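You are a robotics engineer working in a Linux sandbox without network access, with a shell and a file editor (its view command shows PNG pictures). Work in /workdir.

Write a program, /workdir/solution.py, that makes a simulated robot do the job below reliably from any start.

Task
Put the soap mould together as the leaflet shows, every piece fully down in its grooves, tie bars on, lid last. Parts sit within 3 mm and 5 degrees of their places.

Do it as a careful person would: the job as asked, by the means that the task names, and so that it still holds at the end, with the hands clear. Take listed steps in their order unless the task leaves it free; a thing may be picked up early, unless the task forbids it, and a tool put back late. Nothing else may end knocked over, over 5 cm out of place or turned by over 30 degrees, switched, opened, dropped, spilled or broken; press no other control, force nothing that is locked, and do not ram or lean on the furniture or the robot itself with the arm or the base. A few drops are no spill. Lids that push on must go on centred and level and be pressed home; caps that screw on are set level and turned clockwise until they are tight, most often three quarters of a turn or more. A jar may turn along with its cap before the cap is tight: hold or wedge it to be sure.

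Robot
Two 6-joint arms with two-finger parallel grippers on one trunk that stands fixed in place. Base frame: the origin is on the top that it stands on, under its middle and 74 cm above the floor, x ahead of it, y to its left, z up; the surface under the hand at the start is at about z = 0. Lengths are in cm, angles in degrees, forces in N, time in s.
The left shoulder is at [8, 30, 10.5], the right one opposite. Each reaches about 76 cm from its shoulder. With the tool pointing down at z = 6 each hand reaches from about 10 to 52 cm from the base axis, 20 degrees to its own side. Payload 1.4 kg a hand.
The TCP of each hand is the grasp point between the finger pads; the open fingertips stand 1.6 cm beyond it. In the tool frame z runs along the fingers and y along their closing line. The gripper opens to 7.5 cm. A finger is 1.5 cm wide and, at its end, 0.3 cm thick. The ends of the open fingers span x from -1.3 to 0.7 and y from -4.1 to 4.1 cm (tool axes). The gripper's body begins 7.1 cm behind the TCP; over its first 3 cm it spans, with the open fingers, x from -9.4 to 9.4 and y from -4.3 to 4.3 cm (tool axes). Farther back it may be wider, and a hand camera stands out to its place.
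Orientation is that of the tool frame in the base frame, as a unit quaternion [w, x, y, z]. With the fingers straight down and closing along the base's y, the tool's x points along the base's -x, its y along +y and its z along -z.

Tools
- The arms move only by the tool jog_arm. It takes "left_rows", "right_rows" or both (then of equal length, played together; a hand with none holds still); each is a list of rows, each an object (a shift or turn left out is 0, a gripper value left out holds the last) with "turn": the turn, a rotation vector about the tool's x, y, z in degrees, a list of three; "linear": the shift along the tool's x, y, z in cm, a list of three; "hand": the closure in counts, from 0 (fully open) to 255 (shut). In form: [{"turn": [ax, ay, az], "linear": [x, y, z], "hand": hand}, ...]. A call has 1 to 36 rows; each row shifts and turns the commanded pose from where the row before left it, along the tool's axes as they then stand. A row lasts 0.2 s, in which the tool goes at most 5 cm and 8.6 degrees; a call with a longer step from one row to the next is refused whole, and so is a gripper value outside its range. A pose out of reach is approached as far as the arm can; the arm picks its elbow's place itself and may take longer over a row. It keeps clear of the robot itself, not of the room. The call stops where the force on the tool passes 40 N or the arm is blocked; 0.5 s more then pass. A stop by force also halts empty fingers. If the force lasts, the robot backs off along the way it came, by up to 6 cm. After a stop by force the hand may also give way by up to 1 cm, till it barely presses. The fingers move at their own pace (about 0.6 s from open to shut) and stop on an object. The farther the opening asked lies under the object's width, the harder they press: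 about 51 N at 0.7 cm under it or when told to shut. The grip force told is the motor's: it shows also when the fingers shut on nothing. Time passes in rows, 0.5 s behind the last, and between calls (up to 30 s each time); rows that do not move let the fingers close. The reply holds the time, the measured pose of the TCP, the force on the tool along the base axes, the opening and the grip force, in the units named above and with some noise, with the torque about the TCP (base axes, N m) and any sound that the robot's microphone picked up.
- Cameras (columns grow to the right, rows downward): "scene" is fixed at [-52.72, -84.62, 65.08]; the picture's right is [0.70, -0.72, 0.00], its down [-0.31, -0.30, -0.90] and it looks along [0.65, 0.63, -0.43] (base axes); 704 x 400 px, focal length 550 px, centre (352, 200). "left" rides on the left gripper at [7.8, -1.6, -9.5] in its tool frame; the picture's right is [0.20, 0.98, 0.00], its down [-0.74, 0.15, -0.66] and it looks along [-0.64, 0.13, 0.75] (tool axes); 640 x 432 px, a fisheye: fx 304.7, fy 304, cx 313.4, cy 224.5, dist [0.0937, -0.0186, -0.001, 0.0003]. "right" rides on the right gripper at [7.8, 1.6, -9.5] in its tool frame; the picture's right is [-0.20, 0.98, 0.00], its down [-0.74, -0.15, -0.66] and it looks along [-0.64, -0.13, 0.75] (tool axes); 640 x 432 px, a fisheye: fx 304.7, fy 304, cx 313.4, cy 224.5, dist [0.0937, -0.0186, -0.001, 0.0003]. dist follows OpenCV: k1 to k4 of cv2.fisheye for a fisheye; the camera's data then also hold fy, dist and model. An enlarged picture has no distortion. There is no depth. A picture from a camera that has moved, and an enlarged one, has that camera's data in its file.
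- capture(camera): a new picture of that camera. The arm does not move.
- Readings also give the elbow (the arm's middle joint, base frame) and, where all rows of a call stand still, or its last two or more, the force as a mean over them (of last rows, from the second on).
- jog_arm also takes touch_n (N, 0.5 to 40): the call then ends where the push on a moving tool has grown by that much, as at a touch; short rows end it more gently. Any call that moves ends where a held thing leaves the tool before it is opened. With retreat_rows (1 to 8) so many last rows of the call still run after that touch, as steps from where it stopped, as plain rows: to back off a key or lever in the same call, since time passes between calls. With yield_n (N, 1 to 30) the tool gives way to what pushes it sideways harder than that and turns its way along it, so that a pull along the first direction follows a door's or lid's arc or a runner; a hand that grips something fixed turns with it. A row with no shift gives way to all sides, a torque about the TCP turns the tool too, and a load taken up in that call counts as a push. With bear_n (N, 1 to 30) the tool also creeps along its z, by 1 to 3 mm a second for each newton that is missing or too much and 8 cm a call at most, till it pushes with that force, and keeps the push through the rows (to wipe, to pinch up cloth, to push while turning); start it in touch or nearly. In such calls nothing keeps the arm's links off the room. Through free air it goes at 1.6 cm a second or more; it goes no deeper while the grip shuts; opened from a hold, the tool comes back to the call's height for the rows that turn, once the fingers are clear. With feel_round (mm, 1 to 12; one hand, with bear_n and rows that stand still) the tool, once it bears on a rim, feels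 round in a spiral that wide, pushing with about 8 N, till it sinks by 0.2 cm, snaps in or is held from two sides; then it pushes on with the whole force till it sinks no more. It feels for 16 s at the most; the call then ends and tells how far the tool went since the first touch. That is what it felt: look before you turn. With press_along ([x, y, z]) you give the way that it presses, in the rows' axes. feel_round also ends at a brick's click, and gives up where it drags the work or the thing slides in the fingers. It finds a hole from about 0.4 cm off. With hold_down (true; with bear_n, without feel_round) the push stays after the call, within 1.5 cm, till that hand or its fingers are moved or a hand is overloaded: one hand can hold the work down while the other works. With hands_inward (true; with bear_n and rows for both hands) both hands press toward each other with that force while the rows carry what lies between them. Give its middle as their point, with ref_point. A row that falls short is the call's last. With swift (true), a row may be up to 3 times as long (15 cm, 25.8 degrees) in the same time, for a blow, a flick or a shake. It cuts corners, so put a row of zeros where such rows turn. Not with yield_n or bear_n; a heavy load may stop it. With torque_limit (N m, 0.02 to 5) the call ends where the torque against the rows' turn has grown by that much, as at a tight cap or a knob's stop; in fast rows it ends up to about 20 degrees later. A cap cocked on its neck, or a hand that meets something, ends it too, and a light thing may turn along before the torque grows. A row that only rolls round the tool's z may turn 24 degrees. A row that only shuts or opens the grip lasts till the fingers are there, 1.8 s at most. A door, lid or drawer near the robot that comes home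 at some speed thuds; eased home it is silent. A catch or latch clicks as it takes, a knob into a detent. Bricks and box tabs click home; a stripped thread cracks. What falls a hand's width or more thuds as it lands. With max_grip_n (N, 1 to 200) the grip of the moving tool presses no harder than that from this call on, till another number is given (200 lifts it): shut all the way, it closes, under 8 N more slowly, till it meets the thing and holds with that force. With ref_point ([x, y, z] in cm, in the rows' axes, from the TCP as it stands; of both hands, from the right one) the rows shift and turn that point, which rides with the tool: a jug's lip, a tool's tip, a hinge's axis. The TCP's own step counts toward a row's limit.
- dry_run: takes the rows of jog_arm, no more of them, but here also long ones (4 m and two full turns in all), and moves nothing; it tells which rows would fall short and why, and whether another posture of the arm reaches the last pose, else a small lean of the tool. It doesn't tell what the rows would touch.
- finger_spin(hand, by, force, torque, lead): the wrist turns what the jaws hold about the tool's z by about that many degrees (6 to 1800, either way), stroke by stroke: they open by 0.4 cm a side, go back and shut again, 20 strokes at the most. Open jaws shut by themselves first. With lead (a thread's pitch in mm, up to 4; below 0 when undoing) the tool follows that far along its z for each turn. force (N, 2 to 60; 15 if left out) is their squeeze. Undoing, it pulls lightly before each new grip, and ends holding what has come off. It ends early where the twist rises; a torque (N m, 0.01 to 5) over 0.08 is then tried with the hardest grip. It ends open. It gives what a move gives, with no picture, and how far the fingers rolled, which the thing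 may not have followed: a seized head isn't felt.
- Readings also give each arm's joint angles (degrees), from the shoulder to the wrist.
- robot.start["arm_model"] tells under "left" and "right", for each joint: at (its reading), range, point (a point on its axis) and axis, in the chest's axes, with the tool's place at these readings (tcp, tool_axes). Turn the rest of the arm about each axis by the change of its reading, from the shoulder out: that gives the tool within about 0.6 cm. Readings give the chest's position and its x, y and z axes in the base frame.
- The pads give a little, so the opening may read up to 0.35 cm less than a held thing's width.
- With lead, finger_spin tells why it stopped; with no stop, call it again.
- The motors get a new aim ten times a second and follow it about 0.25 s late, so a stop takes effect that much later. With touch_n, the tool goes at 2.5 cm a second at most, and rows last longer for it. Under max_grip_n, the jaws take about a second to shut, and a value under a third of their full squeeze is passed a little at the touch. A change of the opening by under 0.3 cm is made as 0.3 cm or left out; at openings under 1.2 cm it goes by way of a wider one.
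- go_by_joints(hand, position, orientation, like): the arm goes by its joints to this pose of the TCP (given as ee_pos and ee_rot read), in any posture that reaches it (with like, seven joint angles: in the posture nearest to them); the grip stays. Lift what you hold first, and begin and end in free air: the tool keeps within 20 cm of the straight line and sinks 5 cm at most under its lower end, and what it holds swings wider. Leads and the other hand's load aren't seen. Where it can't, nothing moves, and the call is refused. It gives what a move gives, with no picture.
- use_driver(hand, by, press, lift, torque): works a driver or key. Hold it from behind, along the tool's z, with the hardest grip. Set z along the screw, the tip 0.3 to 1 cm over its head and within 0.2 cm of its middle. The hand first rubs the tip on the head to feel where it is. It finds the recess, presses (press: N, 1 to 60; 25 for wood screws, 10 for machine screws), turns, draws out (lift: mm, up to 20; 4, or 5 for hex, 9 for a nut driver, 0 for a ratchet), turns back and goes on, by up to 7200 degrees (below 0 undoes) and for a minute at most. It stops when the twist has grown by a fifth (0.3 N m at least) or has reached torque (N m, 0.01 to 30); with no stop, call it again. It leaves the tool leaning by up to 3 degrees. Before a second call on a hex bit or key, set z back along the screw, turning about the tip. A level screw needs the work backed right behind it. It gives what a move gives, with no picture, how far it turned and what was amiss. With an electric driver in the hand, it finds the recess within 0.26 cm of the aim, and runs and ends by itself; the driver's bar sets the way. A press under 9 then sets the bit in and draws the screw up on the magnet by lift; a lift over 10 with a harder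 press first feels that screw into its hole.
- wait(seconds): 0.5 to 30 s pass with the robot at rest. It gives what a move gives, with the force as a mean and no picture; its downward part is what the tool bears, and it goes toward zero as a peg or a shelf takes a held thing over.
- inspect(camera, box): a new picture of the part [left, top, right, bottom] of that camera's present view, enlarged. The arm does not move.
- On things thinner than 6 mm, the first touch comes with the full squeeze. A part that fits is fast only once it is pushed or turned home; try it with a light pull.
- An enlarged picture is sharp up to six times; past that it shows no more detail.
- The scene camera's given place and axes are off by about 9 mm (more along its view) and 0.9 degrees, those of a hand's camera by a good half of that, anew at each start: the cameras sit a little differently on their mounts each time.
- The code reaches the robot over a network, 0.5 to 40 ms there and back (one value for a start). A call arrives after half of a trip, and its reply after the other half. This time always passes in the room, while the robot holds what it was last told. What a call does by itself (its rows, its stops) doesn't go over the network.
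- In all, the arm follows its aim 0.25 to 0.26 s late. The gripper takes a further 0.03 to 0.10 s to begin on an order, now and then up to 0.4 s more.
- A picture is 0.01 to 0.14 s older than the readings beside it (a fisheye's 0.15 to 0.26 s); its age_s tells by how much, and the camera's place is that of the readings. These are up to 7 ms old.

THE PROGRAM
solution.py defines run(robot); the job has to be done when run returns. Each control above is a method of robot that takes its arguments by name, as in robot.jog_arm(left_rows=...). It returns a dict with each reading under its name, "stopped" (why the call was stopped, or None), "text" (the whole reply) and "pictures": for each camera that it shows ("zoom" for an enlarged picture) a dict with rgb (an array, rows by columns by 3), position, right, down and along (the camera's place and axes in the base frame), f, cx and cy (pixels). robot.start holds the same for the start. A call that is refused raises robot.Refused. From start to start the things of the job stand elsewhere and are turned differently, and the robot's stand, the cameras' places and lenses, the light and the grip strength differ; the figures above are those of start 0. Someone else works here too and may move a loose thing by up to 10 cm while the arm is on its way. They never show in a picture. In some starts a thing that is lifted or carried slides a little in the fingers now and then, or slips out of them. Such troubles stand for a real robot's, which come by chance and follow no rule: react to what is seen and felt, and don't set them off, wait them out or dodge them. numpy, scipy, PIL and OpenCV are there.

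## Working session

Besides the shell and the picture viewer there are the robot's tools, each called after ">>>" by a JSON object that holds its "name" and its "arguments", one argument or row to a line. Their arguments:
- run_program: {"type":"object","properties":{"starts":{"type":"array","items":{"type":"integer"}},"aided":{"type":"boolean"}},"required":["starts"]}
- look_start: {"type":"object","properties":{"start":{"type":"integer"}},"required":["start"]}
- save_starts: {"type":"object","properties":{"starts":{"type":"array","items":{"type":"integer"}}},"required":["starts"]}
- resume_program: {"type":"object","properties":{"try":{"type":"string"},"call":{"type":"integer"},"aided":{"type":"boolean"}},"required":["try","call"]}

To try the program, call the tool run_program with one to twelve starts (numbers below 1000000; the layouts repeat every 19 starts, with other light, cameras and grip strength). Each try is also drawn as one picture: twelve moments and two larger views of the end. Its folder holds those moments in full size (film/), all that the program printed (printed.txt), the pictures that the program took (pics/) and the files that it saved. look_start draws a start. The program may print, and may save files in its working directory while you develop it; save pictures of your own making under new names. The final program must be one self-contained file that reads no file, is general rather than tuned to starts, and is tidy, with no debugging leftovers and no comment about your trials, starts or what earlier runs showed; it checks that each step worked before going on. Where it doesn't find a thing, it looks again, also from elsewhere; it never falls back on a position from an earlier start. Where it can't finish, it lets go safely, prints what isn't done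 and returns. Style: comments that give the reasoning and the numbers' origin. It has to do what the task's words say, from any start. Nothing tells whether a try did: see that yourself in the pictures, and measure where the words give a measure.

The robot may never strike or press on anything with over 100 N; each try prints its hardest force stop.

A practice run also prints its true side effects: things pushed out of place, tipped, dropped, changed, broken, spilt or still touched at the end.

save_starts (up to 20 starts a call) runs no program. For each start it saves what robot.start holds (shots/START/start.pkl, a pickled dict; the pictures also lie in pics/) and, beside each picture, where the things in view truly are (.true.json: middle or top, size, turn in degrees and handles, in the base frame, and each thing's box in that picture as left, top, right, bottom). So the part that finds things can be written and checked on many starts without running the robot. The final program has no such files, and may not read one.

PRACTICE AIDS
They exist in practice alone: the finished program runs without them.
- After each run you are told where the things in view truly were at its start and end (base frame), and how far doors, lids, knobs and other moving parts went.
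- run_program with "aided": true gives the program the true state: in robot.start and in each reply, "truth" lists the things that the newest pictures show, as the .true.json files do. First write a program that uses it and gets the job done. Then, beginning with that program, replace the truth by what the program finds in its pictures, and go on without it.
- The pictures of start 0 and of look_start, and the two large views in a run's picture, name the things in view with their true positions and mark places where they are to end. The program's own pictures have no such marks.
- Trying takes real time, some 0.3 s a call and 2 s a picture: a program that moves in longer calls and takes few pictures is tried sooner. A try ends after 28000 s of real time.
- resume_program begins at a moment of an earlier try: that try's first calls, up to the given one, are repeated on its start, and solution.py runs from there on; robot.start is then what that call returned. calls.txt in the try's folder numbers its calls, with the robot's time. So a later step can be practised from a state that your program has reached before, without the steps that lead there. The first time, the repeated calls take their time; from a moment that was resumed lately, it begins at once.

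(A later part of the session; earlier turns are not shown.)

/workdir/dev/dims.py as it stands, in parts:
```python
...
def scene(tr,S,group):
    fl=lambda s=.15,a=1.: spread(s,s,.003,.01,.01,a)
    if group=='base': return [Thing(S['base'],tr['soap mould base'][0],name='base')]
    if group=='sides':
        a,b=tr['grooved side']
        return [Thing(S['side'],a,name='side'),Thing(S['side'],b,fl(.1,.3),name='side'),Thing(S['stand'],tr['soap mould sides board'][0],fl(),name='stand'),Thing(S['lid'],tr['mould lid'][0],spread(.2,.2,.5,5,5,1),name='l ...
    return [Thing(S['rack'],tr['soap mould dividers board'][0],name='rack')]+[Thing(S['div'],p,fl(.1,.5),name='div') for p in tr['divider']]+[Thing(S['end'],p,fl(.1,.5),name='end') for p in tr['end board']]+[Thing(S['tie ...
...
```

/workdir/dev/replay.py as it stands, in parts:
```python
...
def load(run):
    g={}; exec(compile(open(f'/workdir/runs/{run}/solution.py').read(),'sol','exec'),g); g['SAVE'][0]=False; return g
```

```bash
cd /workdir; cat src/f_find.py dev/harness.py dev/tools.py dev/lib.py dev/notes.py dev/ed.py dev/mo.py
```

```text
# ---------------------------------------------------------------- finding things
# A thing is first sought by its colour and outline in a plan of the table. The edge fit then
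# has to confirm the find, which also rules out the drawings on the leaflet.

CELL = 0.5
PLAN = np.dstack(np.meshgrid(np.arange(2, 68, CELL), np.arange(-64, 66, CELL)))


def ramp(value, low, high):
    return np.clip((value - low) / (high - low), 0, 1)


def evidence(tones, paint):
    """From -1 to 1: how much log colours, taken relative to the grey fingers, speak for a paint.
    Each ramp lies about half way between that paint and its nearest rival in PAINT."""
    red, green, blue = np.moveaxis(tones, -1, 0)
    is_red = ramp(red - 2 * green + blue, 0.22, 0.42)
    is_wood = ramp(red - blue, 0.29, 0.39) * (1 - is_red)
    is_white = ramp(green, 0.4, 0.6) * (1 - ramp(np.abs(red - blue), 0.08, 0.14))
    if paint == 'blue':  # what lies on a board doesn't speak against it
        return 2 * ramp(blue - red, 0.12, 0.28) - 1 + np.maximum(is_red + is_wood, is_white)
    return 2 * {'red': is_red, 'white': is_white}.get(paint, is_wood) - 1


class Plan:
    """A picture's evidence for a paint, leaving out what known things explain or hide."""

    def __init__(self, world, picture, camera, paint):
        self.picture, self.camera, self.stride = picture, camera, 3
        pixels = np.dstack(np.meshgrid(*[np.arange(0.0, n, self.stride) for n in picture.size]))
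        rays, things = picture.rays(pixels.reshape(-1, 2)) @ camera[:3, :3].T, world.known()
        reach, label, expected = trace(things, [thing.pose for thing in things], camera[:3, 3], rays)
        met = camera[:3, 3] + reach[:, None] * rays
        tones = np.log(picture.colours(pixels).reshape(-1, 3) + 2)
        grey = np.log(PAINT['grip'])
        fingers = (label > 0) & (expected == grey).all(1)  # they tell the camera's colour cast
        values = evidence(tones - np.median(tones[fingers], 0), paint) * (evidence(expected - grey, paint) < 0.5)
        self.values = values.reshape(pixels.shape[:2]).astype(np.float32)
        self.cover = cv2.dilate(met[:, 2].reshape(pixels.shape[:2]).astype(np.float32), np.ones((3, 3)))

    def level(self, height):
        """The evidence on a level plane; 0 where the picture tells nothing."""
        seen = apply(inv(self.camera), np.dstack([PLAN, np.full(PLAN.shape[:2], height)]))
        pixels = self.picture.project(seen)
        values, cover = (cv2.remap(a, (pixels / self.stride).astype(np.float32), None, cv2.INTER_LINEAR)
                         for a in (self.values, self.cover))
        return values * (self.picture.shows(pixels) & (cover < height + 2) & (np.linalg.norm(seen, axis=2) < 60))

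    def rectangles(self, size, height, count=6):
        """The best places for a rectangle that is painted inside and not round about."""
        level, rim = self.level(height), np.clip(min(size) / 4, 1.0, 2.5)
        half = int(np.hypot(*(size / 2 + rim)) / CELL) + 1
        cells = CELL * np.dstack(np.meshgrid(*[np.arange(-half, half + 1)] * 2))
        angles, scores = np.arange(-90.0, 90.0, 4.0), []
        for angle in angles:
            outside = (np.abs(cells @ turn(z=angle)[:2, :2]) - size / 2).max(2)
            inner = ramp(-outside, -CELL / 2, CELL / 2)
            ring = ramp(-outside, -rim - CELL / 2, -rim + CELL / 2) - inner
            kernel = inner / inner.sum() - 0.5 * ring / ring.sum()
            scores.append(cv2.filter2D(level, -1, kernel, borderType=cv2.BORDER_CONSTANT))
        scores, places = np.array(scores), []
        while len(places) < count and scores.max() > 0.15:
            k, row, column = np.unravel_index(scores.argmax(), scores.shape)
            places.append(shift(*PLAN[row, column]) @ turn(z=angles[k]))
            near = np.linalg.norm(PLAN - PLAN[row, column], axis=2) < rim + 1
            scores[(np.abs(wrap(angles - angles[k], 180)) < 20)[:, None, None] & near] = -1
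        return places


def discover(hand, picture, thing, lies, loose):
    """Seeks a thing in a picture, in each of the ways that it may lie (turns of its own axes).
    A loose one may rest on the table or on a board, or slant between them."""
    world = hand.world
    thing.forget()
    plan = Plan(world, picture, hand.camera.pose, thing.paint)
    doubt = spread(1.0, 1.0, 0.8 if loose else 0.02, 4 if loose else 0.1, 4 if loose else 0.1, 3)

    def attempt(place, lie):
        thing.put(None, place, np.abs(carry(inv(lie))) @ doubt)
        return Fit(world, hand.camera, [picture], thing.family()).search(pixels=10).refine()

    finds = []
    for lie in lies:
        low, high = np.sort(apply(lie, thing.shape.body), 0)
        lie = shift(*-(low + high)[:2] / 2, -low[2] + (BOARD_TOP / 2 if loose else 0)) @ lie
        for place in plan.rectangles((high - low)[:2], lie[2, 3] + (low[2] + 3 * high[2]) / 4):
            fit = attempt(place @ lie, pose(lie[:3, :3]))
            share, count = fit.support(*thing.family())
            finds.append((count * (share - 0.55) - 0.3 * fit.step @ fit.step, share, place @ lie, pose(lie[:3, :3])))
            fit.undo()
    merit, share, place, lie = max(finds, key=lambda find: find[0], default=(0, 0, None, None))
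    if merit < 0.5 * np.ptp(thing.shape.body, axis=0).sum() or share < 0.65:
        thing.forget()
        return False
    attempt(place, lie).accept()
    return True



# ======== dev harness
import pickle,time,traceback
LOG=[]; SAVE=[True]; NOTE=[]; ROB=[None]
def note(*a): NOTE.append(' '.join(str(x) for x in a))
class Rec:
    def __init__(s,robot): s.r=robot; s.start=robot.start; s.Refused=robot.Refused; LOG.append(('start',{},robot.start)); s.truth=robot.start.get('truth'); s.n=0
    def __getattr__(s,n):
        def f(**k):
            if s.n>=CAP[0]: raise Cap()
            r=getattr(s.r,n)(**k); s.n+=1
            if 'truth' in r and n=='capture': s.truth=r['truth']
            if r.get('stopped'): print('STOPPED',s.n,r['stopped']); note('STOPPED',s.n,r['text'])
            LOG.append((n,k,{a:b for a,b in r.items() if a!='pictures'}|({'pictures':{c:{a:b for a,b in p.items() if a!='rgb'} for c,p in r['pictures'].items()}} if 'pictures' in r else {}))); return r
        return f
def wrapm(cls,name):
    def d(g):
        old=getattr(cls,name); setattr(cls,name,lambda self,*a,**k: g(old,self,*a,**k))
    return d
@wrapm(Hand,'look')
def _(old,self,*a,**k):
    before=self.camera.pose; fit=old(self,*a,**k); n=self.robot.n
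    drop=[t.name for t in self.world.known() if t not in fit.traced and t.paint!='grip']
    note('     look',n,self.side,'%.2f %d'%fit.support(),'inn',tw(inv(before)@self.camera.pose),'chi %.1f'%np.linalg.norm(fit.step),drop or '')
    if SAVE[0]:
        ims=[overlay(fit,0,1.48)[:639]]+[cv2.resize(overlay(fit,i,1),(639,639)) for i in range(1,len(fit.edges))]
        cv2.imwrite('o%03d.jpg'%n,np.hstack(ims),[1,80])
    return fit
def show(s,tag):
    T=s.now(); h=s.hand
    note(' ',h.robot.n,tag,'far',s.at(s.far)-s.far,'near',s.at(s.near)-s.near,'roll %.1f'%np.degrees(T[2,1]),'F',h.force,'tilt',np.array([np.degrees(t.local[2,1]) for t in s.job.sides]).round(1))
@wrapm(Seating,'look')
def _(old,s,*a,**k):
    if s.seen is s.hand.command: return
    p=s.at(s.far)[1],s.at(s.near)[1]; old(s,*a,**k); show(s,'look (%.2f %.2f)'%p); NOTE[-1]+=' '+truth_note(s.job,s.part)
@wrapm(Seating,'move')
def _(old,s,*a,**k): old(s,*a,**k); show(s,'move')
PECK=[]
@wrapm(Seating,'sinks')
def _(old,s,*a,**k):
    b=s.now(); r=old(s,*a,**k); PECK.append('+' if r else '-'); note('  trial',r,'lag %.2f'%(s.at(a[0])-apply(a[-1]@b,a[0]))[2]); return r
@wrapm(Hand,'hop')
def _(old,h,j,moved=JOINT_SETS[-1]):
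    b=h.joints.copy(); r=old(h,j,moved); note('       hop',h.robot.n,moved,((j-b)/DEG).round(2),'miss',((h.joints-j)/DEG).round(2)); return r
@wrapm(Job,'look_in_hand')
def _(old,s,hand,*a,**k):
    b=hand.held.local; r=old(s,hand,*a,**k); d=tw(inv(b)@hand.held.local).round(3)
    if np.abs(d).max()>0: note('     inhand',d,'w',hand.opening)
    if np.abs(d[:3]).max()>.35 or np.abs(d[3:]).max()>3: print('SLID',hand.robot.n,hand.held.name,d)
    return r
SNAP={}; JOB=[None]
@wrapm(Job,'__init__')
def _(old,s,*a,**k): old(s,*a,**k); JOB[0]=s
@wrapm(Hand,'capture')
def _(old,h,*a,**k):
    p=old(h,*a,**k); SNAP[h.robot.n]=snapshot(JOB[0]); return p
def truth_note(job,part):
    tr=ROB[0].truth
    if not tr: return ''
    for o in tr:
        if o['name']=='soap mould base': TB[0]=o
    nm={'side':'grooved side','lid':'mould lid'}.get(part.name,part.name); c=apply(part.pose,(part.shape.bounds[0]+part.shape.bounds[1])/2)
    os_=[o for o in tr if o['name']==nm]
    if not os_ or not TB[0]: return ''
    o=min(os_,key=lambda o:np.linalg.norm(o['centre']-c)); B=truth_pose(TB[0])
    if abs(wrap(heading(B)-heading(job.base.pose)))>90: B=B@turn(z=180)
    return 'ERR %s tilt %s/%.0f'%(apply(inv(job.base.pose),c)-apply(inv(B),o['centre']),o['tilt'],np.degrees(np.arccos(min(1,part.pose[2,2]))))
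TB=[None]
@wrapm(Hand,'grip')
def _(old,h,*a,**k): old(h,*a,**k); note('  grip',h.robot.n,a,h.opening,h.squeeze)
@wrapm(Job,'approach')
def _(old,s,hand,thing,grasp,*a,**k):
    r=old(s,hand,thing,grasp,*a,**k); note('  approach',hand.robot.n,thing.name,r,tw(inv(thing.pose@grasp)@hand.pose),'grasp',grasp[:3,3],round(heading(grasp))); return r
@wrapm(Job,'find_again')
def _(old,s,hand,thing,*a,**k): print('FIND',hand.robot.n,thing.name); note('FIND',hand.robot.n,thing.name); return old(s,hand,thing,*a,**k)
_disc=discover
def discover(hand,picture,thing,*a,**k):
    r=_disc(hand,picture,thing,*a,**k); note('  discover',hand.robot.n,thing.name,r,*((thing.pose[:3,3],round(heading(thing.pose)),thing.pose[2,:3]) if r else ())); return r
_steps=Job.steps; SUM=[]
def steps(job):
    for name,step in _steps(job):
        def f(name=name,step=step):
            note('=====',name,ROB[0].n); PECK.clear(); n=ROB[0].n
            try: return step()
            finally:
                if PECK: SUM.append('%s%s'%(name[0],''.join(PECK)+str(ROB[0].n-n)))
                if name=='placing the base': SUM.append('B(%.0f,%.0f,%.0f)'%(*job.base.pose[:2,3],heading(job.base.pose)))
                note('  placed',[(t.name[0],*tw(inv(t.rest)@t.local).round(2).tolist()) for t in job.base.family()[1:]][-1:])
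        yield name,f
Job.steps=steps
_run=run
CAP=[1200]
class Cap(BaseException): pass
def run(robot):
    ROB[0]=Rec(robot)
    try: _run(ROB[0])
    except (Exception,Cap): print(ROB[0].n,''.join(traceback.format_exc().splitlines(True)[-5:])); note(traceback.format_exc())
    finally: print(' '.join(SUM)); pickle.dump(LOG,open('log.pkl','wb')); pickle.dump(SNAP,open('snaps.pkl','wb')); open('note.txt','w').write('\n'.join(NOTE))
np.set_printoptions(precision=2,suppress=True,linewidth=200)
def overlay(fit,i=0,scale=2):
    e=fit.edges[i]; miss,w=fit.found[i]
    im=cv2.resize(np.ascontiguousarray(e.picture.rgb[...,::-1]),None,fx=scale,fy=scale,interpolation=cv2.INTER_CUBIC)
    px=e.picture.project(e.in_camera(*fit.poses())[0])
    for p,m,ww in zip(px,miss,w):
        c=(0,255,0) if ww>0.12 else (0,0,255)
        cv2.circle(im,tuple(np.round(((p+.5)*scale-.5)*16).astype(int).tolist()),16+(scale>1.5)*4,c,-1,cv2.LINE_AA,4)
    return im
def truth_pose(o):
    n=o['name']; yaw=o['yaw']+(90 if n in('divider','end board','tie bar') or 'board' in n else 0)
    return shift(o['centre'][0],o['centre'][1],o['foot_top_z'][0])@turn(z=yaw)
def tw(T):
    t=to_twist(T); t[3:]/=DEG; return t
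SHAPES={'soap mould base':base_shape(),'grooved side':side_shape(),'mould lid':lid_shape(),'end board':plain(END_SIZE,'beech'),'divider':plain(DIVIDER_SIZE,'white',bevel=.06),'tie bar':plain(TIE_SIZE,'red',bevel=.08),'soap mould dividers board':rack_shape(),'soap mould sides board':stand_shape()}
def snapshot(job):
    w=job.world; nodes=[None,job.left,job.right,job.left.camera,job.right.camera]+w.things
    ix=lambda t:[i for i,n in enumerate(nodes) if n is t][0]
    return dict(state=w.state.copy(),cover=w.cover.copy(),things=[(ix(t.parent),t.rest) for t in nodes[3:]],
      hands=[dict({k:np.copy(getattr(h,k)) for k in('reading','command','joints','motors','load','lead','trail','force')},opening=h.opening,gripped=h.gripped,width=h.width,held=ix(h.held)) for h in nodes[1:3]])
def restore(job,S):
    w=job.world; nodes=[None,job.left,job.right,job.left.camera,job.right.camera]+w.things
    w.state=S['state'].copy(); w.cover=S['cover'].copy()
    for t,(p,r) in zip(nodes[3:],S['things']): t.parent,t.rest=nodes[p],r
    for h,d in zip(nodes[1:3],S['hands']):
        for k,v in d.items(): setattr(h,k,nodes[v] if k=='held' else np.copy(v) if isinstance(v,np.ndarray) else v)
import glob,pickle,sys,os,json,time
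for f in sorted(glob.glob('/workdir/src/[a-y]_*.py')): exec(compile(open(f).read(),f,'exec'))
exec(open('/workdir/dev/tools.py').read())
def montage(ims,cols,out='/workdir/pics/m.png'):
    h=max(i.shape[0] for i in ims); w=max(i.shape[1] for i in ims); L=[]
    for i in ims:
        c=np.zeros((h,w,3),np.uint8); c[:i.shape[0],:i.shape[1]]=i; L.append(c)
    while len(L)%cols: L.append(np.zeros((h,w,3),np.uint8))
    cv2.imwrite(out,np.vstack([np.hstack(L[r:r+cols]) for r in range(0,len(L),cols)]))
class Fake:
    def __init__(s,start): s.start=start
sys.path.insert(0,'/workdir/dev')
from replay import Replay
def opened(run):
    R=Replay(run); job=Job(Fake(R.start)); S=pickle.load(open(R.dir+'/snaps.pkl','rb'))
    def at(n):
        restore(job,S[n]); side=R.L[n][1]['camera']; return getattr(job,side),Picture(R.reply(n)['pictures'][side])
    return R,job,S,at
def scatter(panels,cols,w=420,h=320,out='/workdir/pics/m.png'):
    ims=[]
    for title,x,y,c,lim in panels:
        im=np.full((h,w,3),255,np.uint8); x=np.asarray(x,float); y=np.asarray(y,float)
        x0,x1,y0,y1=lim if lim else (x.min(),x.max()+1e-9,y.min(),y.max()+1e-9)
        X=lambda v:int((v-x0)/(x1-x0)*(w-40)+35); Y=lambda v:int(h-20-(v-y0)/(y1-y0)*(h-40))
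        for v in np.linspace(x0,x1,5): cv2.line(im,(X(v),20),(X(v),h-20),(215,215,215)); cv2.putText(im,'%.3g'%v,(X(v)-12,h-6),0,.35,(0,0,0))
        for v in np.linspace(y0,y1,5): cv2.line(im,(35,Y(v)),(w,Y(v)),(215,215,215)); cv2.putText(im,'%.3g'%v,(0,Y(v)+3),0,.35,(0,0,0))
        C=[(200,0,0),(0,0,220),(0,150,0),(150,150,150),(200,0,200),(0,160,200)]
        for a,b,k in zip(x,y,c if c is not None else [0]*len(x)):
            if np.isfinite(a+b): cv2.circle(im,(X(np.clip(a,x0,x1)),Y(np.clip(b,y0,y1))),1,C[int(k)%6],-1)
        cv2.putText(im,title,(40,14),0,.45,(0,0,0)); ims.append(im)
    montage(ims,cols,out)
import sys,re,pickle,numpy as np
run=sys.argv[1]; lo,hi=int(sys.argv[2]),int(sys.argv[3]); pat=sys.argv[4] if len(sys.argv)>4 else r'look \(|move|trial|====|grip|inhand|approach|FIND|STOP'
L=pickle.load(open(f'/workdir/runs/{run}/log.pkl','rb')); base={}; b=None
for i,(n,a,r) in enumerate(L):
    for o in r.get('truth',[]) if n=='capture' else []:
        if o['name']=='soap mould base': b=(*o['centre'][:2],o['yaw'])
    base[i]=b
n=0
for line in open(f'/workdir/runs/{run}/note.txt'):
    m=re.match(r'\s*(?:look|grip|approach|FIND|=====[a-z ]*|discover)?\s*(\d+) ',line.rstrip()+' ')
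    if m and 'trial' not in line: n=int(m.group(1))
    if lo<=n<=hi and re.search(pat,line):
        s=re.sub(r'\s+',' ',line.strip()).replace('[ ','[').replace(' ]',']').replace('0.','.') if False else re.sub(r'(?<![\d])0\.','.',re.sub(r'\s+',' ',line.strip()).replace('[ ','[').replace(' ]',']'))
        print(s+(' B%s'%(base[n],) if 'look (' in line and base.get(n) else ''))
def sub(f,a,b,cnt=1):
    s=open(f).read(); assert a in s,(f,a); open(f,'w').write(s.replace(a,b,cnt))
def between(f,a,b,new):
    s=open(f).read(); i=s.index(a); j=s.index(b,i) if b else len(s); open(f,'w').write(s[:i]+new+s[j:])
import sys,cv2,numpy as np
run=sys.argv[1]; cols=int(sys.argv[2]); sc=float(sys.argv[3])
ims=[]
for n in sys.argv[4:]:
    im=cv2.imread(f'/workdir/runs/{run}/o{int(n):03d}.jpg'); im=cv2.resize(im,None,fx=sc,fy=sc,interpolation=cv2.INTER_AREA); cv2.putText(im,n,(5,25),0,.8,(255,255,255),2); ims.append(im)
h=max(i.shape[0] for i in ims); w=max(i.shape[1] for i in ims); L=[]
for i in ims:
    c=np.zeros((h,w,3),np.uint8); c[:i.shape[0],:i.shape[1]]=i; L.append(c)
while len(L)%cols: L.append(np.zeros((h,w,3),np.uint8))
cv2.imwrite('/workdir/pics/m.png',np.vstack([np.hstack(L[r:r+cols]) for r in range(0,len(L),cols)]))
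```

```bash
cd /workdir; python3 dev/notes.py 019_start39 555 700 | head -60; ls runs/019_start39 | head -20; ls runs/019_start39/pics | tail -5
```

```text
===== lid 555
approach 562 lid True [-.19 -.12 .14 .1 .04 .03] grasp [. . 3.] 130
grip 563 (0,) 2.89 59.2
grip 564 (5.7,) 5.7 .0
FIND 564 lid
approach 572 lid False [-.95 .05 -3.24 .2 .06 .25] grasp [. . 3.] 130
FIND 572 lid
approach 582 lid True [-.12 .05 -.02 .43 .02 .08] grasp [. . 3.] 130
grip 583 (0,) 2.86 58.2
grip 584 (5.7,) 5.67 .1
FIND 584 lid
approach 594 lid True [-.1 .03 .1 .46 -.14 .02] grasp [. . 3.] 130
grip 595 (0,) 2.89 58.8
grip 596 (5.7,) 5.7 .1
FIND 596 lid
raise Trouble(f'the {thing.name} could not be gripped')
<run_path>.Trouble: the lid could not be gripped
calls.txt
film
film.png
log.pkl
note.txt
o002.jpg
o004.jpg
o007.jpg
o009.jpg
o010.jpg
o013.jpg
o015.jpg
o017.jpg
o022.jpg
o026.jpg
o030.jpg
o034.jpg
o038.jpg
o044.jpg
o049.jpg
643_left.png
645_left.json
645_left.png
650_left.json
650_left.png
```

```bash
cd /workdir; python3 dev/notes.py 019_start39 135 175 | head -30; du -sh runs; df -h /workdir | tail -1
```

```text
135 look (-.00 .03) far [-.13 . 5.31] near [.01 .04 6.95] roll -.4 F [-.1 2.3 1.4] tilt [.3 .4] ERR [.09 .17 -.15] tilt 10/10 B(27.3, 5.3, -34.0)
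trial True lag .44
137 look (-.08 -.01) far [.12 -.09 4.89] near [.25 -.01 6.46] roll -.6 F [.1 .7 .2] tilt [.4 .4] ERR [.05 .2 -.11] tilt 10/9 B(27.3, 5.3, -34.0)
138 move far [.07 -.16 3.17] near [.2 -.07 4.79] roll -.8 F [.4 2.8 -.5] tilt [.4 .4]
139 look (-.16 -.07) far [.01 -.09 3.26] near [.14 -.09 4.86] roll -.8 F [.4 2.8 -.5] tilt [.4 -1.] ERR [.07 .19 -.12] tilt 10/10 B(27.3, 5.3, -34.0)
trial True lag -.10
140 move far [.12 -.01 3.49] near [.12 -.08 3.56] roll .1 F [.9 3.8 -.1] tilt [.4 -1.]
141 move far [.1 -.03 1.68] near [.1 -.08 1.67] roll .2 F [.4 -.8 -.7] tilt [.4 -1.]
142 move far [.13 -.03 .47] near [.13 -.07 .35] roll .3 F [1.2 -.6 .5] tilt [.4 -1.]
grip 144 (2.69,) 2.7 .0
===== end board 146
approach 149 end board False [-4.3 1.34 -6.1 3.72 -.21 -.38] grasp [. . 4.4] 180
FIND 149 rack
approach 158 end board True [-.08 -.1 -.23 .09 -.08 .13] grasp [. . 4.4] 180
grip 159 (0,) .92 58.8
165 look (.31 .21) far [.09 .36 9.01] near [.09 .27 9.06] roll 1.3 F [1.7 1. .2] tilt [.3 .6] ERR [.06 .34 -.05] tilt 2/1 B(27.3, 5.3, -34.0)
171 look (.01 .03) far [-.16 -.08 6.6] near [-.01 -.05 8.31] roll -.2 F [1.3 .3 1.2] tilt [.1 .7] ERR [.12 .38 -.08] tilt 11/10 B(27.3, 5.3, -34.0)
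175 look (-.04 -.05) far [-.23 -.01 6.39] near [-.07 .03 8.14] roll -.1 F [.8 -.4 -.3] tilt [-.1 .7] ERR [.12 .38 -.07] tilt 11/10 B(27.3, 5.3, -34.0)
1.7G	runs
/dev/vda        252G  3.1G   79G   4% /
```

```bash
cd /workdir; grep -n -E "look (14[5-9]|15[0-8])|discover 15" runs/019_start39/note.txt; python3 - <<'E'
import pickle,numpy as np
L=pickle.load(open('/workdir/runs/019_start39/log.pkl','rb'))
last={}
for i,(n,a,r) in enumerate(L):
    if n=='capture':
        for o in r.get('truth',[]):
            if o['name'] in('soap mould dividers board','mould lid'):
                v=(o['centre'],o['yaw'])
                if last.get(o['name'])!=v: print(i,o['name'],v); last[o['name']]=v
E
ls runs/019_start39/o5[5-9]*; python3 dev/mo.py 019_start39 3 0.5 149 561 562 569 571 582
```

```text
124:     look 146 right 0.95 718 inn [ 0.02 -0.1  -0.11 -0.04 -0.12  0.08] chi 3.8 
129:     look 151 right 0.89 336 inn [ 0.04 -0.06  0.04 -0.15  0.22 -0.15] chi 3.3 
130:  discover 151 rack True [ 36.98 -27.3   -0.01] 4 [ 0. -0.  1.]
131:     look 154 right 0.88 629 inn [ 0.23  0.01  0.03 -0.02 -0.04 -0.01] chi 5.6 
132:     look 156 right 0.86 508 inn [ 0.05  0.03  0.01 -0.02 -0.06  0.04] chi 2.7 
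133:     look 158 right 0.82 454 inn [-0.03  0.08 -0.01  0.02  0.03  0.01] chi 2.7 
2 mould lid ([43.1, 37.6, 3.4], 5.0)
2 soap mould dividers board ([36.5, -27.5, 1.5], -87.0)
572 mould lid ([41.0, 39.9, 3.4], 5.0)
587 mould lid ([41.1, 40.0, 3.4], 5.0)
599 mould lid ([41.2, 40.1, 3.4], 5.0)
runs/019_start39/o554.jpg
runs/019_start39/o558.jpg
runs/019_start39/o560.jpg
runs/019_start39/o562.jpg
runs/019_start39/o567.jpg
runs/019_start39/o570.jpg
runs/019_start39/o572.jpg
runs/019_start39/o575.jpg
runs/019_start39/o578.jpg
runs/019_start39/o580.jpg
runs/019_start39/o582.jpg
runs/019_start39/o587.jpg
runs/019_start39/o590.jpg
runs/019_start39/o592.jpg
runs/019_start39/o594.jpg
runs/019_start39/o599.jpg[ WARN:0@0.012] global loadsave.cpp:275 findDecoder imread_('/workdir/runs/019_start39/o149.jpg'): can't open/read file: check file path/integrity
Traceback (most recent call last):
  File "/workdir/dev/mo.py", line 5, in <module>
    im=cv2.imread(f'/workdir/runs/{run}/o{int(n):03d}.jpg'); im=cv2.resize(im,None,fx=sc,fy=sc,interpolation=cv2.INTER_AREA); cv2.putText(im,n,(5,25),0,.8,(255,255,255),2); ims.append(im)
                                                                ~~~~~~~~~~^^^^^^^^^^^^^^^^^^^^^^^^^^^^^^^^^^^^^^^^^^^^^^^^^^
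cv2.error: OpenCV(4.12.0) /io/opencv/modules/imgproc/src/resize.cpp:4208: error: (-215:Assertion failed) !ssize.empty() in function 'resize'
```

```bash
cd /workdir; python3 - <<'E'
import pickle,numpy as np
L=pickle.load(open('/workdir/runs/019_start39/log.pkl','rb'))
for i in range(144,153):
    n,a,r=L[i]
    rows=a.get('right_rows',[])
    print(i,n,len(rows),np.round(np.sum([x.get('linear',[0,0,0]) for x in rows],0),2) if rows else '',r.get('clock'),r.get('right_ee_pos'),r.get('right_joint angles'),r.get('right_wrist_force'))
for i in range(558,600):
    n,a,r=L[i]
    if n=='capture':
        for o in r.get('truth',[]):
            if o['name']=='mould lid': print(i,o['centre'],o['yaw'],o['tilt'])
E
python3 dev/mo.py 019_start39 3 0.55 560 562 567 582 587 594
```

```text
144 jog_arm 5 [0 0 0] 182.2 [16.97, 11.59, 6.7] [76.9, 18.4, 0.0, 98.7, 34.0, 100.4, 24.0] [-0.1, 1.8, 0.3]
145 jog_arm 5 [-3.28  0.19 -5.04] 183.8 [17.14, 11.61, 12.23] [76.7, 17.3, 0.0, 87.4, 46.7, 100.4, 24.0] [-0.1, -2.2, -1.2]
146 capture 0  None None None None
147 jog_arm 2 [-0.12  0.04 -0.07] 185.0 [17.2, 11.69, 12.49] [76.6, 17.3, 0.0, 87.0, 46.9, 100.4, 24.0] [-0.2, 0.1, -0.8]
148 jog_arm 18 [ 13.9  -37.87 -14.01] 189.2 [48.49, -21.52, 13.11] [3.5, 38.5, 0.0, 52.7, 87.7, 55.3, -82.1] [-4.1, 0.1, -1.7]
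149 jog_arm 2 [ 0.46 -0.19 -0.25] 190.1 [48.61, -21.9, 13.14] [3.0, 38.4, 0.0, 52.7, 87.6, 55.3, -82.2] [-0.1, -0.3, -0.3]
150 jog_arm 17 [13.2   8.53 -9.14] 194.2 [30.86, -27.93, 17.88] [2.8, -0.6, 0.0, 92.2, 81.5, 88.0, 3.8] [0.6, -0.1, -0.1]
151 capture 0  None None None None
152 jog_arm 17 [-15.1   -7.04   9.4 ] 200.2 [48.64, -21.71, 13.2] [3.6, 38.1, 0.0, 52.8, 87.0, 56.3, -81.2] [-4.3, -0.6, -1.9]
558 [43.1, 37.6, 3.4] 5.0 0
560 [43.1, 37.6, 3.4] 5.0 0
562 [43.1, 37.6, 3.4] 5.0 0
567 [43.1, 37.6, 3.4] 5.0 0
570 [43.1, 37.6, 3.4] 5.0 0
572 [41.0, 39.9, 3.4] 5.0 0
575 [41.0, 39.9, 3.4] 5.0 0
578 [41.0, 39.9, 3.4] 5.0 0
580 [41.0, 39.9, 3.4] 5.0 0
582 [41.0, 39.9, 3.4] 5.0 0
587 [41.1, 40.0, 3.4] 5.0 0
590 [41.1, 40.0, 3.4] 5.0 0
592 [41.1, 40.0, 3.4] 5.0 0
594 [41.1, 40.0, 3.4] 5.0 0
599 [41.2, 40.1, 3.4] 5.0 0
```

View /workdir/pics/m.png

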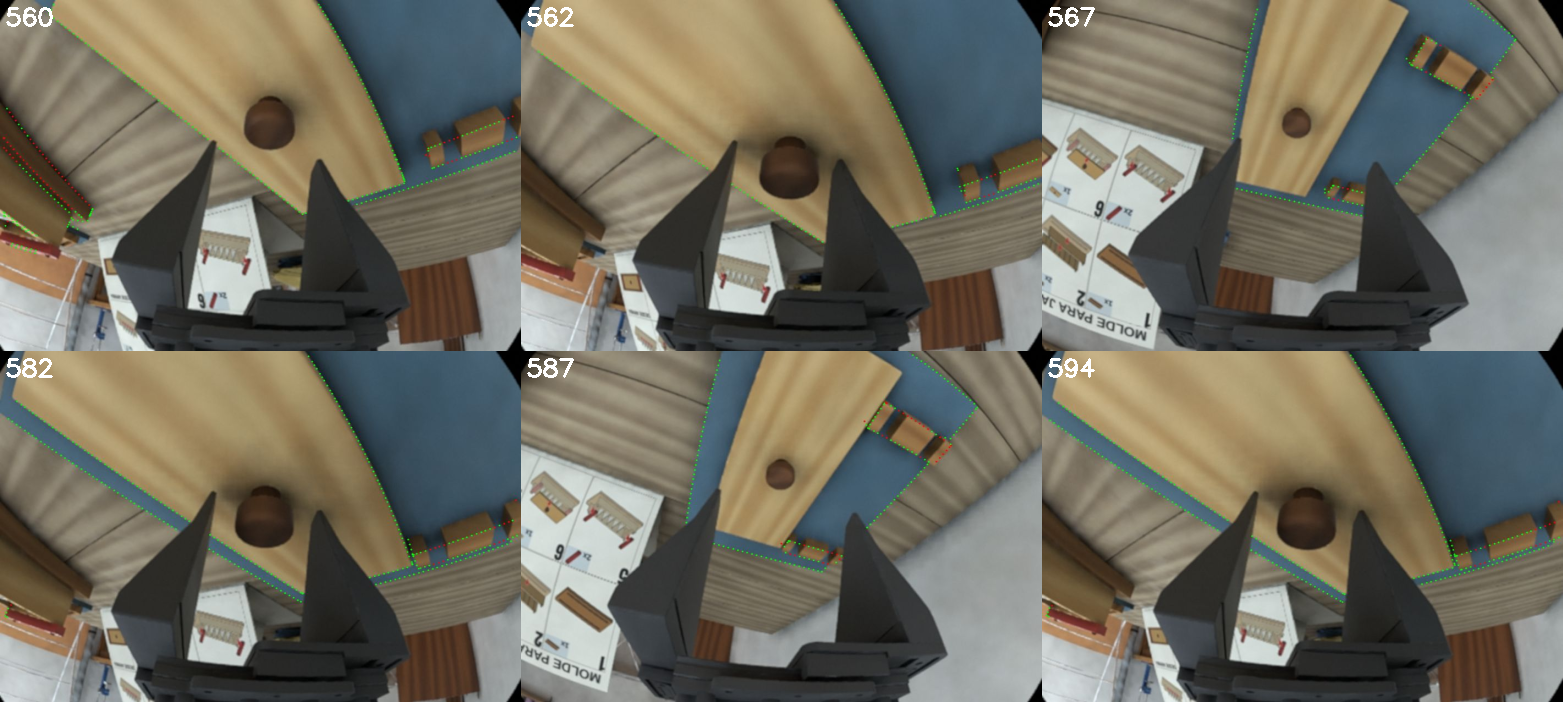

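```bash
cd /workdir; grep -n "=====" runs/019_start39/note.txt | sed -n 8,14p; python3 dev/notes.py 019_start39 345 400 'look \(|move|trial' | cut -c1-120 | head -50; for r in 019_start22 019_start39; do grep trial runs/$r/note.txt | awk '{printf "%s%s ", substr($2,1,1), $4}'; echo; done
```

```text
177:===== divider 197
223:===== divider 243
267:===== divider 289
299:===== divider 324
444:===== divider 466
475:===== tie bar 500
501:===== tie bar 529
350 look (.13 .18) far [-.08 .14 6.61] near [.07 .2 8.3] roll -.0 F [. 1. .3] tilt [-.3 .8] ERR [.06 .18 -.06] tilt 11/1
356 look (-.03 .04) far [-.15 .04 6.37] near [. .12 8.09] roll -.0 F [1.6 .7 1.1] tilt [-.4 .9] ERR [. .14 -.08] tilt 11
360 look (.00 .08) far [-.16 .01 6.37] near [-. .1 8.09] roll -.0 F [. 1.2 -1.3] tilt [-.4 1.] ERR [.03 .13 .01] tilt 11
361 move far [.03 -.02 5.2] near [.18 .08 6.88] roll -.1 F [.6 .8 1.1] tilt [-.4 1.]
362 look (-.02 .08) far [.12 -. 5.31] near [.26 .09 6.95] roll -.0 F [.6 .8 1.1] tilt [-.4 1.] ERR [-.01 .1 -.08] tilt 1
trial False lag .59
366 look (.06 .05) far [-.19 -. 6.32] near [-.03 .01 8.05] roll -.2 F [2.4 .4 1.4] tilt [-.4 .9] ERR [.01 .19 -.03] tilt
371 look (.06 .01) far [-.21 .13 6.41] near [-.05 .09 8.11] roll -.3 F [1.4 1. .] tilt [-.4 .9] ERR [.03 .13 -.06] tilt 
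374 look (.08 .05) far [-.14 .14 6.46] near [. .11 8.1] roll -.2 F [1.1 2.3 .4] tilt [-.4 .9] ERR [.02 .18 -.03] tilt 10
379 look (.11 .10) far [-.18 .11 6.45] near [-.03 .11 8.11] roll -.2 F [.9 -.1 -1.2] tilt [-.4 1.] ERR [.04 .14 -.03] ti
381 move far [.05 .07 5.34] near [.18 .08 6.93] roll -.3 F [.8 .6 .7] tilt [-.4 1.]
trial False lag .55
384 look (-.09 -.06) far [-.51 -.08 6.56] near [-.35 -.04 8.27] roll -.0 F [2. 3.1 1.9] tilt [-.4 1.1] ERR [-.01 .16 .1]
385 move far [-.31 -.05 5.57] near [-.17 -.02 7.24] roll -.1 F [-1. -1.5 -.5] tilt [-.4 1.1]
trial False lag .66
390 look (-.01 -.06) far [-.41 -.07 6.51] near [-.27 -.1 8.14] roll -.2 F [1.3 1.2 .3] tilt [-.4 1.] ERR [.06 .15 .01] t
394 look (.06 .04) far [-.41 .09 6.51] near [-.27 .07 8.15] roll -.1 F [.5 .7 .8] tilt [-.3 1.] ERR [.04 .12 .02] tilt 1
399 look (.03 -.00) far [-.44 .09 6.46] near [-.3 .06 8.1] roll -.1 F [.7 1.1 .] tilt [-.4 .9] ERR [-.01 .18 -.03] tilt 
T0.35 T0.18 F0.80 T-0.05 T-0.26 T0.46 T-0.25 T0.48 T-0.00 T0.41 T0.07 T0.49 T0.05 F0.52 F0.58 F0.73 F0.52 F1.16 F0.53 F0.53 T0.13 T0.23 T0.41 T-0.02 T0.07 T-0.12 
T0.10 T0.36 T0.44 T-0.10 T0.26 T-0.07 T0.21 T0.19 T0.26 T0.06 T0.08 T0.17 F0.59 F0.55 F0.66 F0.58 F0.96 F1.24 F0.55 T0.49 T0.17 T0.49 T0.02 T-0.32 T-0.06 
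```

```bash
cd /workdir; cat > dev/moves.py <<'E'
import pickle,glob,sys,numpy as np,os
for d in sorted(glob.glob('/workdir/runs/'+sys.argv[1]+'*')):
    if not os.path.exists(d+'/log.pkl'): continue
    L=pickle.load(open(d+'/log.pkl','rb')); last={}; out=[]; grip=-1
    for i,(n,a,r) in enumerate(L):
        for s in('left','right'):
            if r.get(s+'_finger_force',0)>10: grip=i
        if n=='capture':
            for o in r.get('truth',[]):
                if o['name'] in('soap mould dividers board','mould lid','soap mould base','soap mould sides board'):
                    v=np.array([*o['centre'],o['yaw']]); p=last.get(o['name'])
                    if p is not None and np.linalg.norm((v-p[1])[:2])>1.2: out.append((p[0],i,o['name'][-10:],(v-p[1]).round(1).tolist(),'held' if grip>=p[0] else ''))
                    last[o['name']]=(i,v)
    print(os.path.basename(d),len(L),[o for o in out if not(o[4] and 'base' in o[2] and o[1]<70)][:4])
E
python3 dev/moves.py 0; python3 - <<'E'
import json,glob
f=sorted(glob.glob('/workdir/shots/0/pics/*scene.true.json')+glob.glob('/workdir/start0/pics/*scene.true.json'))
print(f)
for o in json.load(open(f[0])): print(o if isinstance(o,str) else {k:v for k,v in o.items() if k!='box'})
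E
```

```text
003_start9 78 []
004_start5 50 []
005_start9 34 []
006_start13 189 []
006_start14 189 []
007_start5 84 []
008_start1 49 []
008_start14 46 []
009_start3 105 []
010_start3 461 [(442, 444, 'mould lid', [-2.7, 1.2, 0.0, 0.0], '')]
011_start21 17 []
011_start24 17 []
011_start27 17 []
011_start29 17 []
011_start30 17 []
011_start34 17 []
012_start22 14 []
013_start22 390 []
014_start22 107 []
015_start22 365 []
016_start22 2011 [(444, 452, 'mould base', [0.6, 2.0, 0.0, -7.0], 'held'), (508, 517, 'mould base', [0.8, 1.5, 0.0, -5.0], 'held')]
017_start22 314 []
018_start22 202 []
019_start22 646 []
019_start39 600 [(570, 572, 'mould lid', [-2.1, 2.3, 0.0, 0.0], '')]
['/workdir/shots/0/pics/000_scene.true.json']
time_s
things
```

```bash
cd /workdir; python3 - <<'E'
import json,glob
for o in json.load(open('/workdir/shots/0/pics/000_scene.true.json'))['things']: print({k:v for k,v in o.items() if k!='box'})
E
cat dev/x5.py dev/replay.py; cat runs/019_start39/printed.txt
```

```text
{'name': 'soap mould base', 'centre': [33.1, 6.2, 1.3], 'size': [37.0, 15.0, 2.6], 'yaw': 141.0, 'tilt': 0, 'foot_top_z': [0.0, 2.6]}
{'name': 'grooved side', 'centre': [34.9, 52.3, 6.0], 'size': [33.0, 1.4, 9.2], 'yaw': 1.0, 'tilt': 0, 'foot_top_z': [1.4, 10.6]}
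{'name': 'grooved side', 'centre': [35.0, 46.8, 6.0], 'size': [33.0, 1.4, 9.2], 'yaw': -179.0, 'tilt': 0, 'foot_top_z': [1.4, 10.6]}
{'name': 'mould lid', 'centre': [35.2, 36.5, 3.4], 'size': [27.8, 11.3, 4.0], 'yaw': 1.0, 'tilt': 0, 'foot_top_z': [1.4, 5.4]}
{'name': 'end board', 'centre': [50.5, -21.5, 4.4], 'size': [1.0, 9.6, 6.0], 'yaw': 0.0, 'tilt': 0, 'foot_top_z': [1.4, 7.4]}
{'name': 'end board', 'centre': [45.9, -21.5, 4.4], 'size': [1.0, 9.6, 6.0], 'yaw': 0.0, 'tilt': 0, 'foot_top_z': [1.4, 7.4]}
{'name': 'divider', 'centre': [41.3, -21.5, 4.2], 'size': [0.4, 9.6, 5.5], 'yaw': 0.0, 'tilt': 0, 'foot_top_z': [1.4, 6.9]}
{'name': 'divider', 'centre': [36.7, -21.5, 4.2], 'size': [0.4, 9.6, 5.5], 'yaw': 0.0, 'tilt': 0, 'foot_top_z': [1.4, 6.9]}
{'name': 'divider', 'centre': [32.1, -21.5, 4.2], 'size': [0.4, 9.6, 5.5], 'yaw': 0.0, 'tilt': 0, 'foot_top_z': [1.4, 6.9]}
{'name': 'divider', 'centre': [27.5, -21.5, 4.2], 'size': [0.4, 9.6, 5.5], 'yaw': 0.0, 'tilt': 0, 'foot_top_z': [1.4, 6.9]}
{'name': 'divider', 'centre': [22.9, -21.5, 4.2], 'size': [0.4, 9.6, 5.5], 'yaw': 0.0, 'tilt': 0, 'foot_top_z': [1.4, 6.9]}
{'name': 'tie bar', 'centre': [19.4, -37.0, 2.2], 'size': [2.2, 12.8, 1.5], 'yaw': -121.0, 'tilt': 0, 'foot_top_z': [1.4, 2.9]}
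{'name': 'tie bar', 'centre': [25.5, -29.8, 2.2], 'size': [2.2, 12.8, 1.5], 'yaw': -95.0, 'tilt': 0, 'foot_top_z': [1.4, 2.9]}
{'name': 'soap mould dividers board', 'centre': [36.5, -26.5, 1.5], 'size': [23.0, 35.0, 3.0], 'yaw': -90.0, 'tilt': 0, 'foot_top_z': [0.0, 3.0]}
{'name': 'soap mould sides board', 'centre': [35.1, 42.3, 1.5], 'size': [25.0, 35.0, 3.0], 'yaw': -89.0, 'tilt': 0, 'foot_top_z': [0.0, 3.0]}
{'name': 'leaflet', 'centre': [64.5, 7.0, 13.3], 'size': [42.0, 19.3, 26.5], 'yaw': -90.0, 'tilt': 0, 'foot_top_z': [0.0, 26.5]}
def _run(robot):
    job=Job(robot); h=job.right; R=[]; SAVE[0]=False
    job.seek(h,[job.base],[job.outlook(h,55)])
    G=plate_grasp(job.ends[0]); seat=lambda: job.base.pose@shift(-4.4,0,2.6)@turn(z=90)
    job.fly(h,seat()@shift(z=8)@G,1.0); h.look(); job.fly(h,seat()@shift(z=3)@G,1.0); h.look(); h.look()
    q0=h.joints.copy(); rng=np.random.default_rng(0)
    def cmd(path,rest=1): h.send([h.chain(q)[0] for q in path],rest=rest)
    def at(z): return h.inverse(shift(z=z)@h.chain(q0)[0],q0,h.limits)[0]
    def rec(tag,qc):
        job.world.loosen(h.slack,spread(.1,.1,.1,.3,.3,.3)); h.look()
        T=inv(seat())@h.pose@inv(G); C=inv(seat())@h.chain(qc)[0]@inv(G); M=inv(seat())@h.reading@inv(G)
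        R.append((tag,qc.copy(),h.motors.copy(),[np.r_[apply(X,(4.8,0,0)),apply(X,(-4.8,0,0))] for X in (T,C,M)]))
    e0=np.array([1,0,0,0,0,0])*DEG; e5=np.array([0,0,0,0,0,1])*DEG
    S={'plain':[0,0,0,0],'dither':[-.8,.55,-.35,.2,0],'side':[-.8,-.8,-.3,.15,.15,0],'dither2':[-.7,-.7,.45,.45,-.25,-.25,0]}
    for name,w in S.items():
        for k in range(12):
            d=rng.normal(0,.12)*e0+rng.normal(0,.5)*e5
            zs=np.interp(np.arange(len(w)),[0,1,len(w)-3,len(w)-1],[.6,1.1,1.1,0])
            cmd([at(z)+d+a*(e0+2*e5) for z,a in zip(zs,w)]); rec((name,0),at(0)+d)
            cmd([at(z)+d for z in(-.4,-.8,-1.2)]); rec((name,1),at(-1.2)+d)
    pickle.dump(R,open('x.pkl','wb'))
import pickle,cv2,glob,os,numpy as np
class Done(BaseException): pass
class Replay:
    Refused=RuntimeError
    def __init__(s,run,upto=10**9):
        s.dir=f'/workdir/runs/{run}'; s.L=pickle.load(open(s.dir+'/log.pkl','rb')); s.start=s.L[0][2]; s.n=0; s.upto=upto; s.truth=s.start.get('truth')
        s.files={}
        for f in sorted(glob.glob(s.dir+'/pics/*.png'),key=lambda f:int(os.path.basename(f).split('_')[0]))[3:]: s.files.setdefault(f[:-4].split('_')[-1],[]).append(f)
        s.at={}; cnt={}
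        for i,(n,a,r) in enumerate(s.L[1:],1):
            for c in r.get('pictures',{}): k=cnt.get(c,0); cnt[c]=k+1; s.at[i,c]=s.files[c][k] if k<len(s.files.get(c,[])) else None
    def reply(s,i):
        n,a,r=s.L[i]; r=dict(r)
        if r.get('pictures'): r['pictures']={c:dict(p,rgb=cv2.imread(s.at[i,c])[...,::-1].copy()) for c,p in r['pictures'].items()}
        return r
    def __getattr__(s,name):
        def f(**k):
            s.n+=1
            if s.n>=len(s.L) or s.n>s.upto: raise Done()
            assert s.L[s.n][0]==name,(s.n,name,s.L[s.n][0])
            r=s.reply(s.n)
            if 'truth' in r and name=='capture': s.truth=r['truth']
            return r
        return f
def load(run):
    g={}; exec(compile(open(f'/workdir/runs/{run}/solution.py').read(),'sol','exec'),g); g['SAVE'][0]=False; return g
FIND 149 rack
Trying again: the divider would not go into the far slot
FIND 564 lid
FIND 572 lid
FIND 584 lid
FIND 596 lid
599   File "solution.py", line 1359, in take
    grasp = self.grasp(hand, part, choose, width, spare)
  File "solution.py", line 1356, in grasp
    raise Trouble(f'the {thing.name} could not be gripped')
<run_path>.Trouble: the lid could not be gripped

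B(27,6,-33) s+30 s+31 e++37 e++51 d++46 d++46 d++35 d-------++142 d++34 t+29 t+25
```

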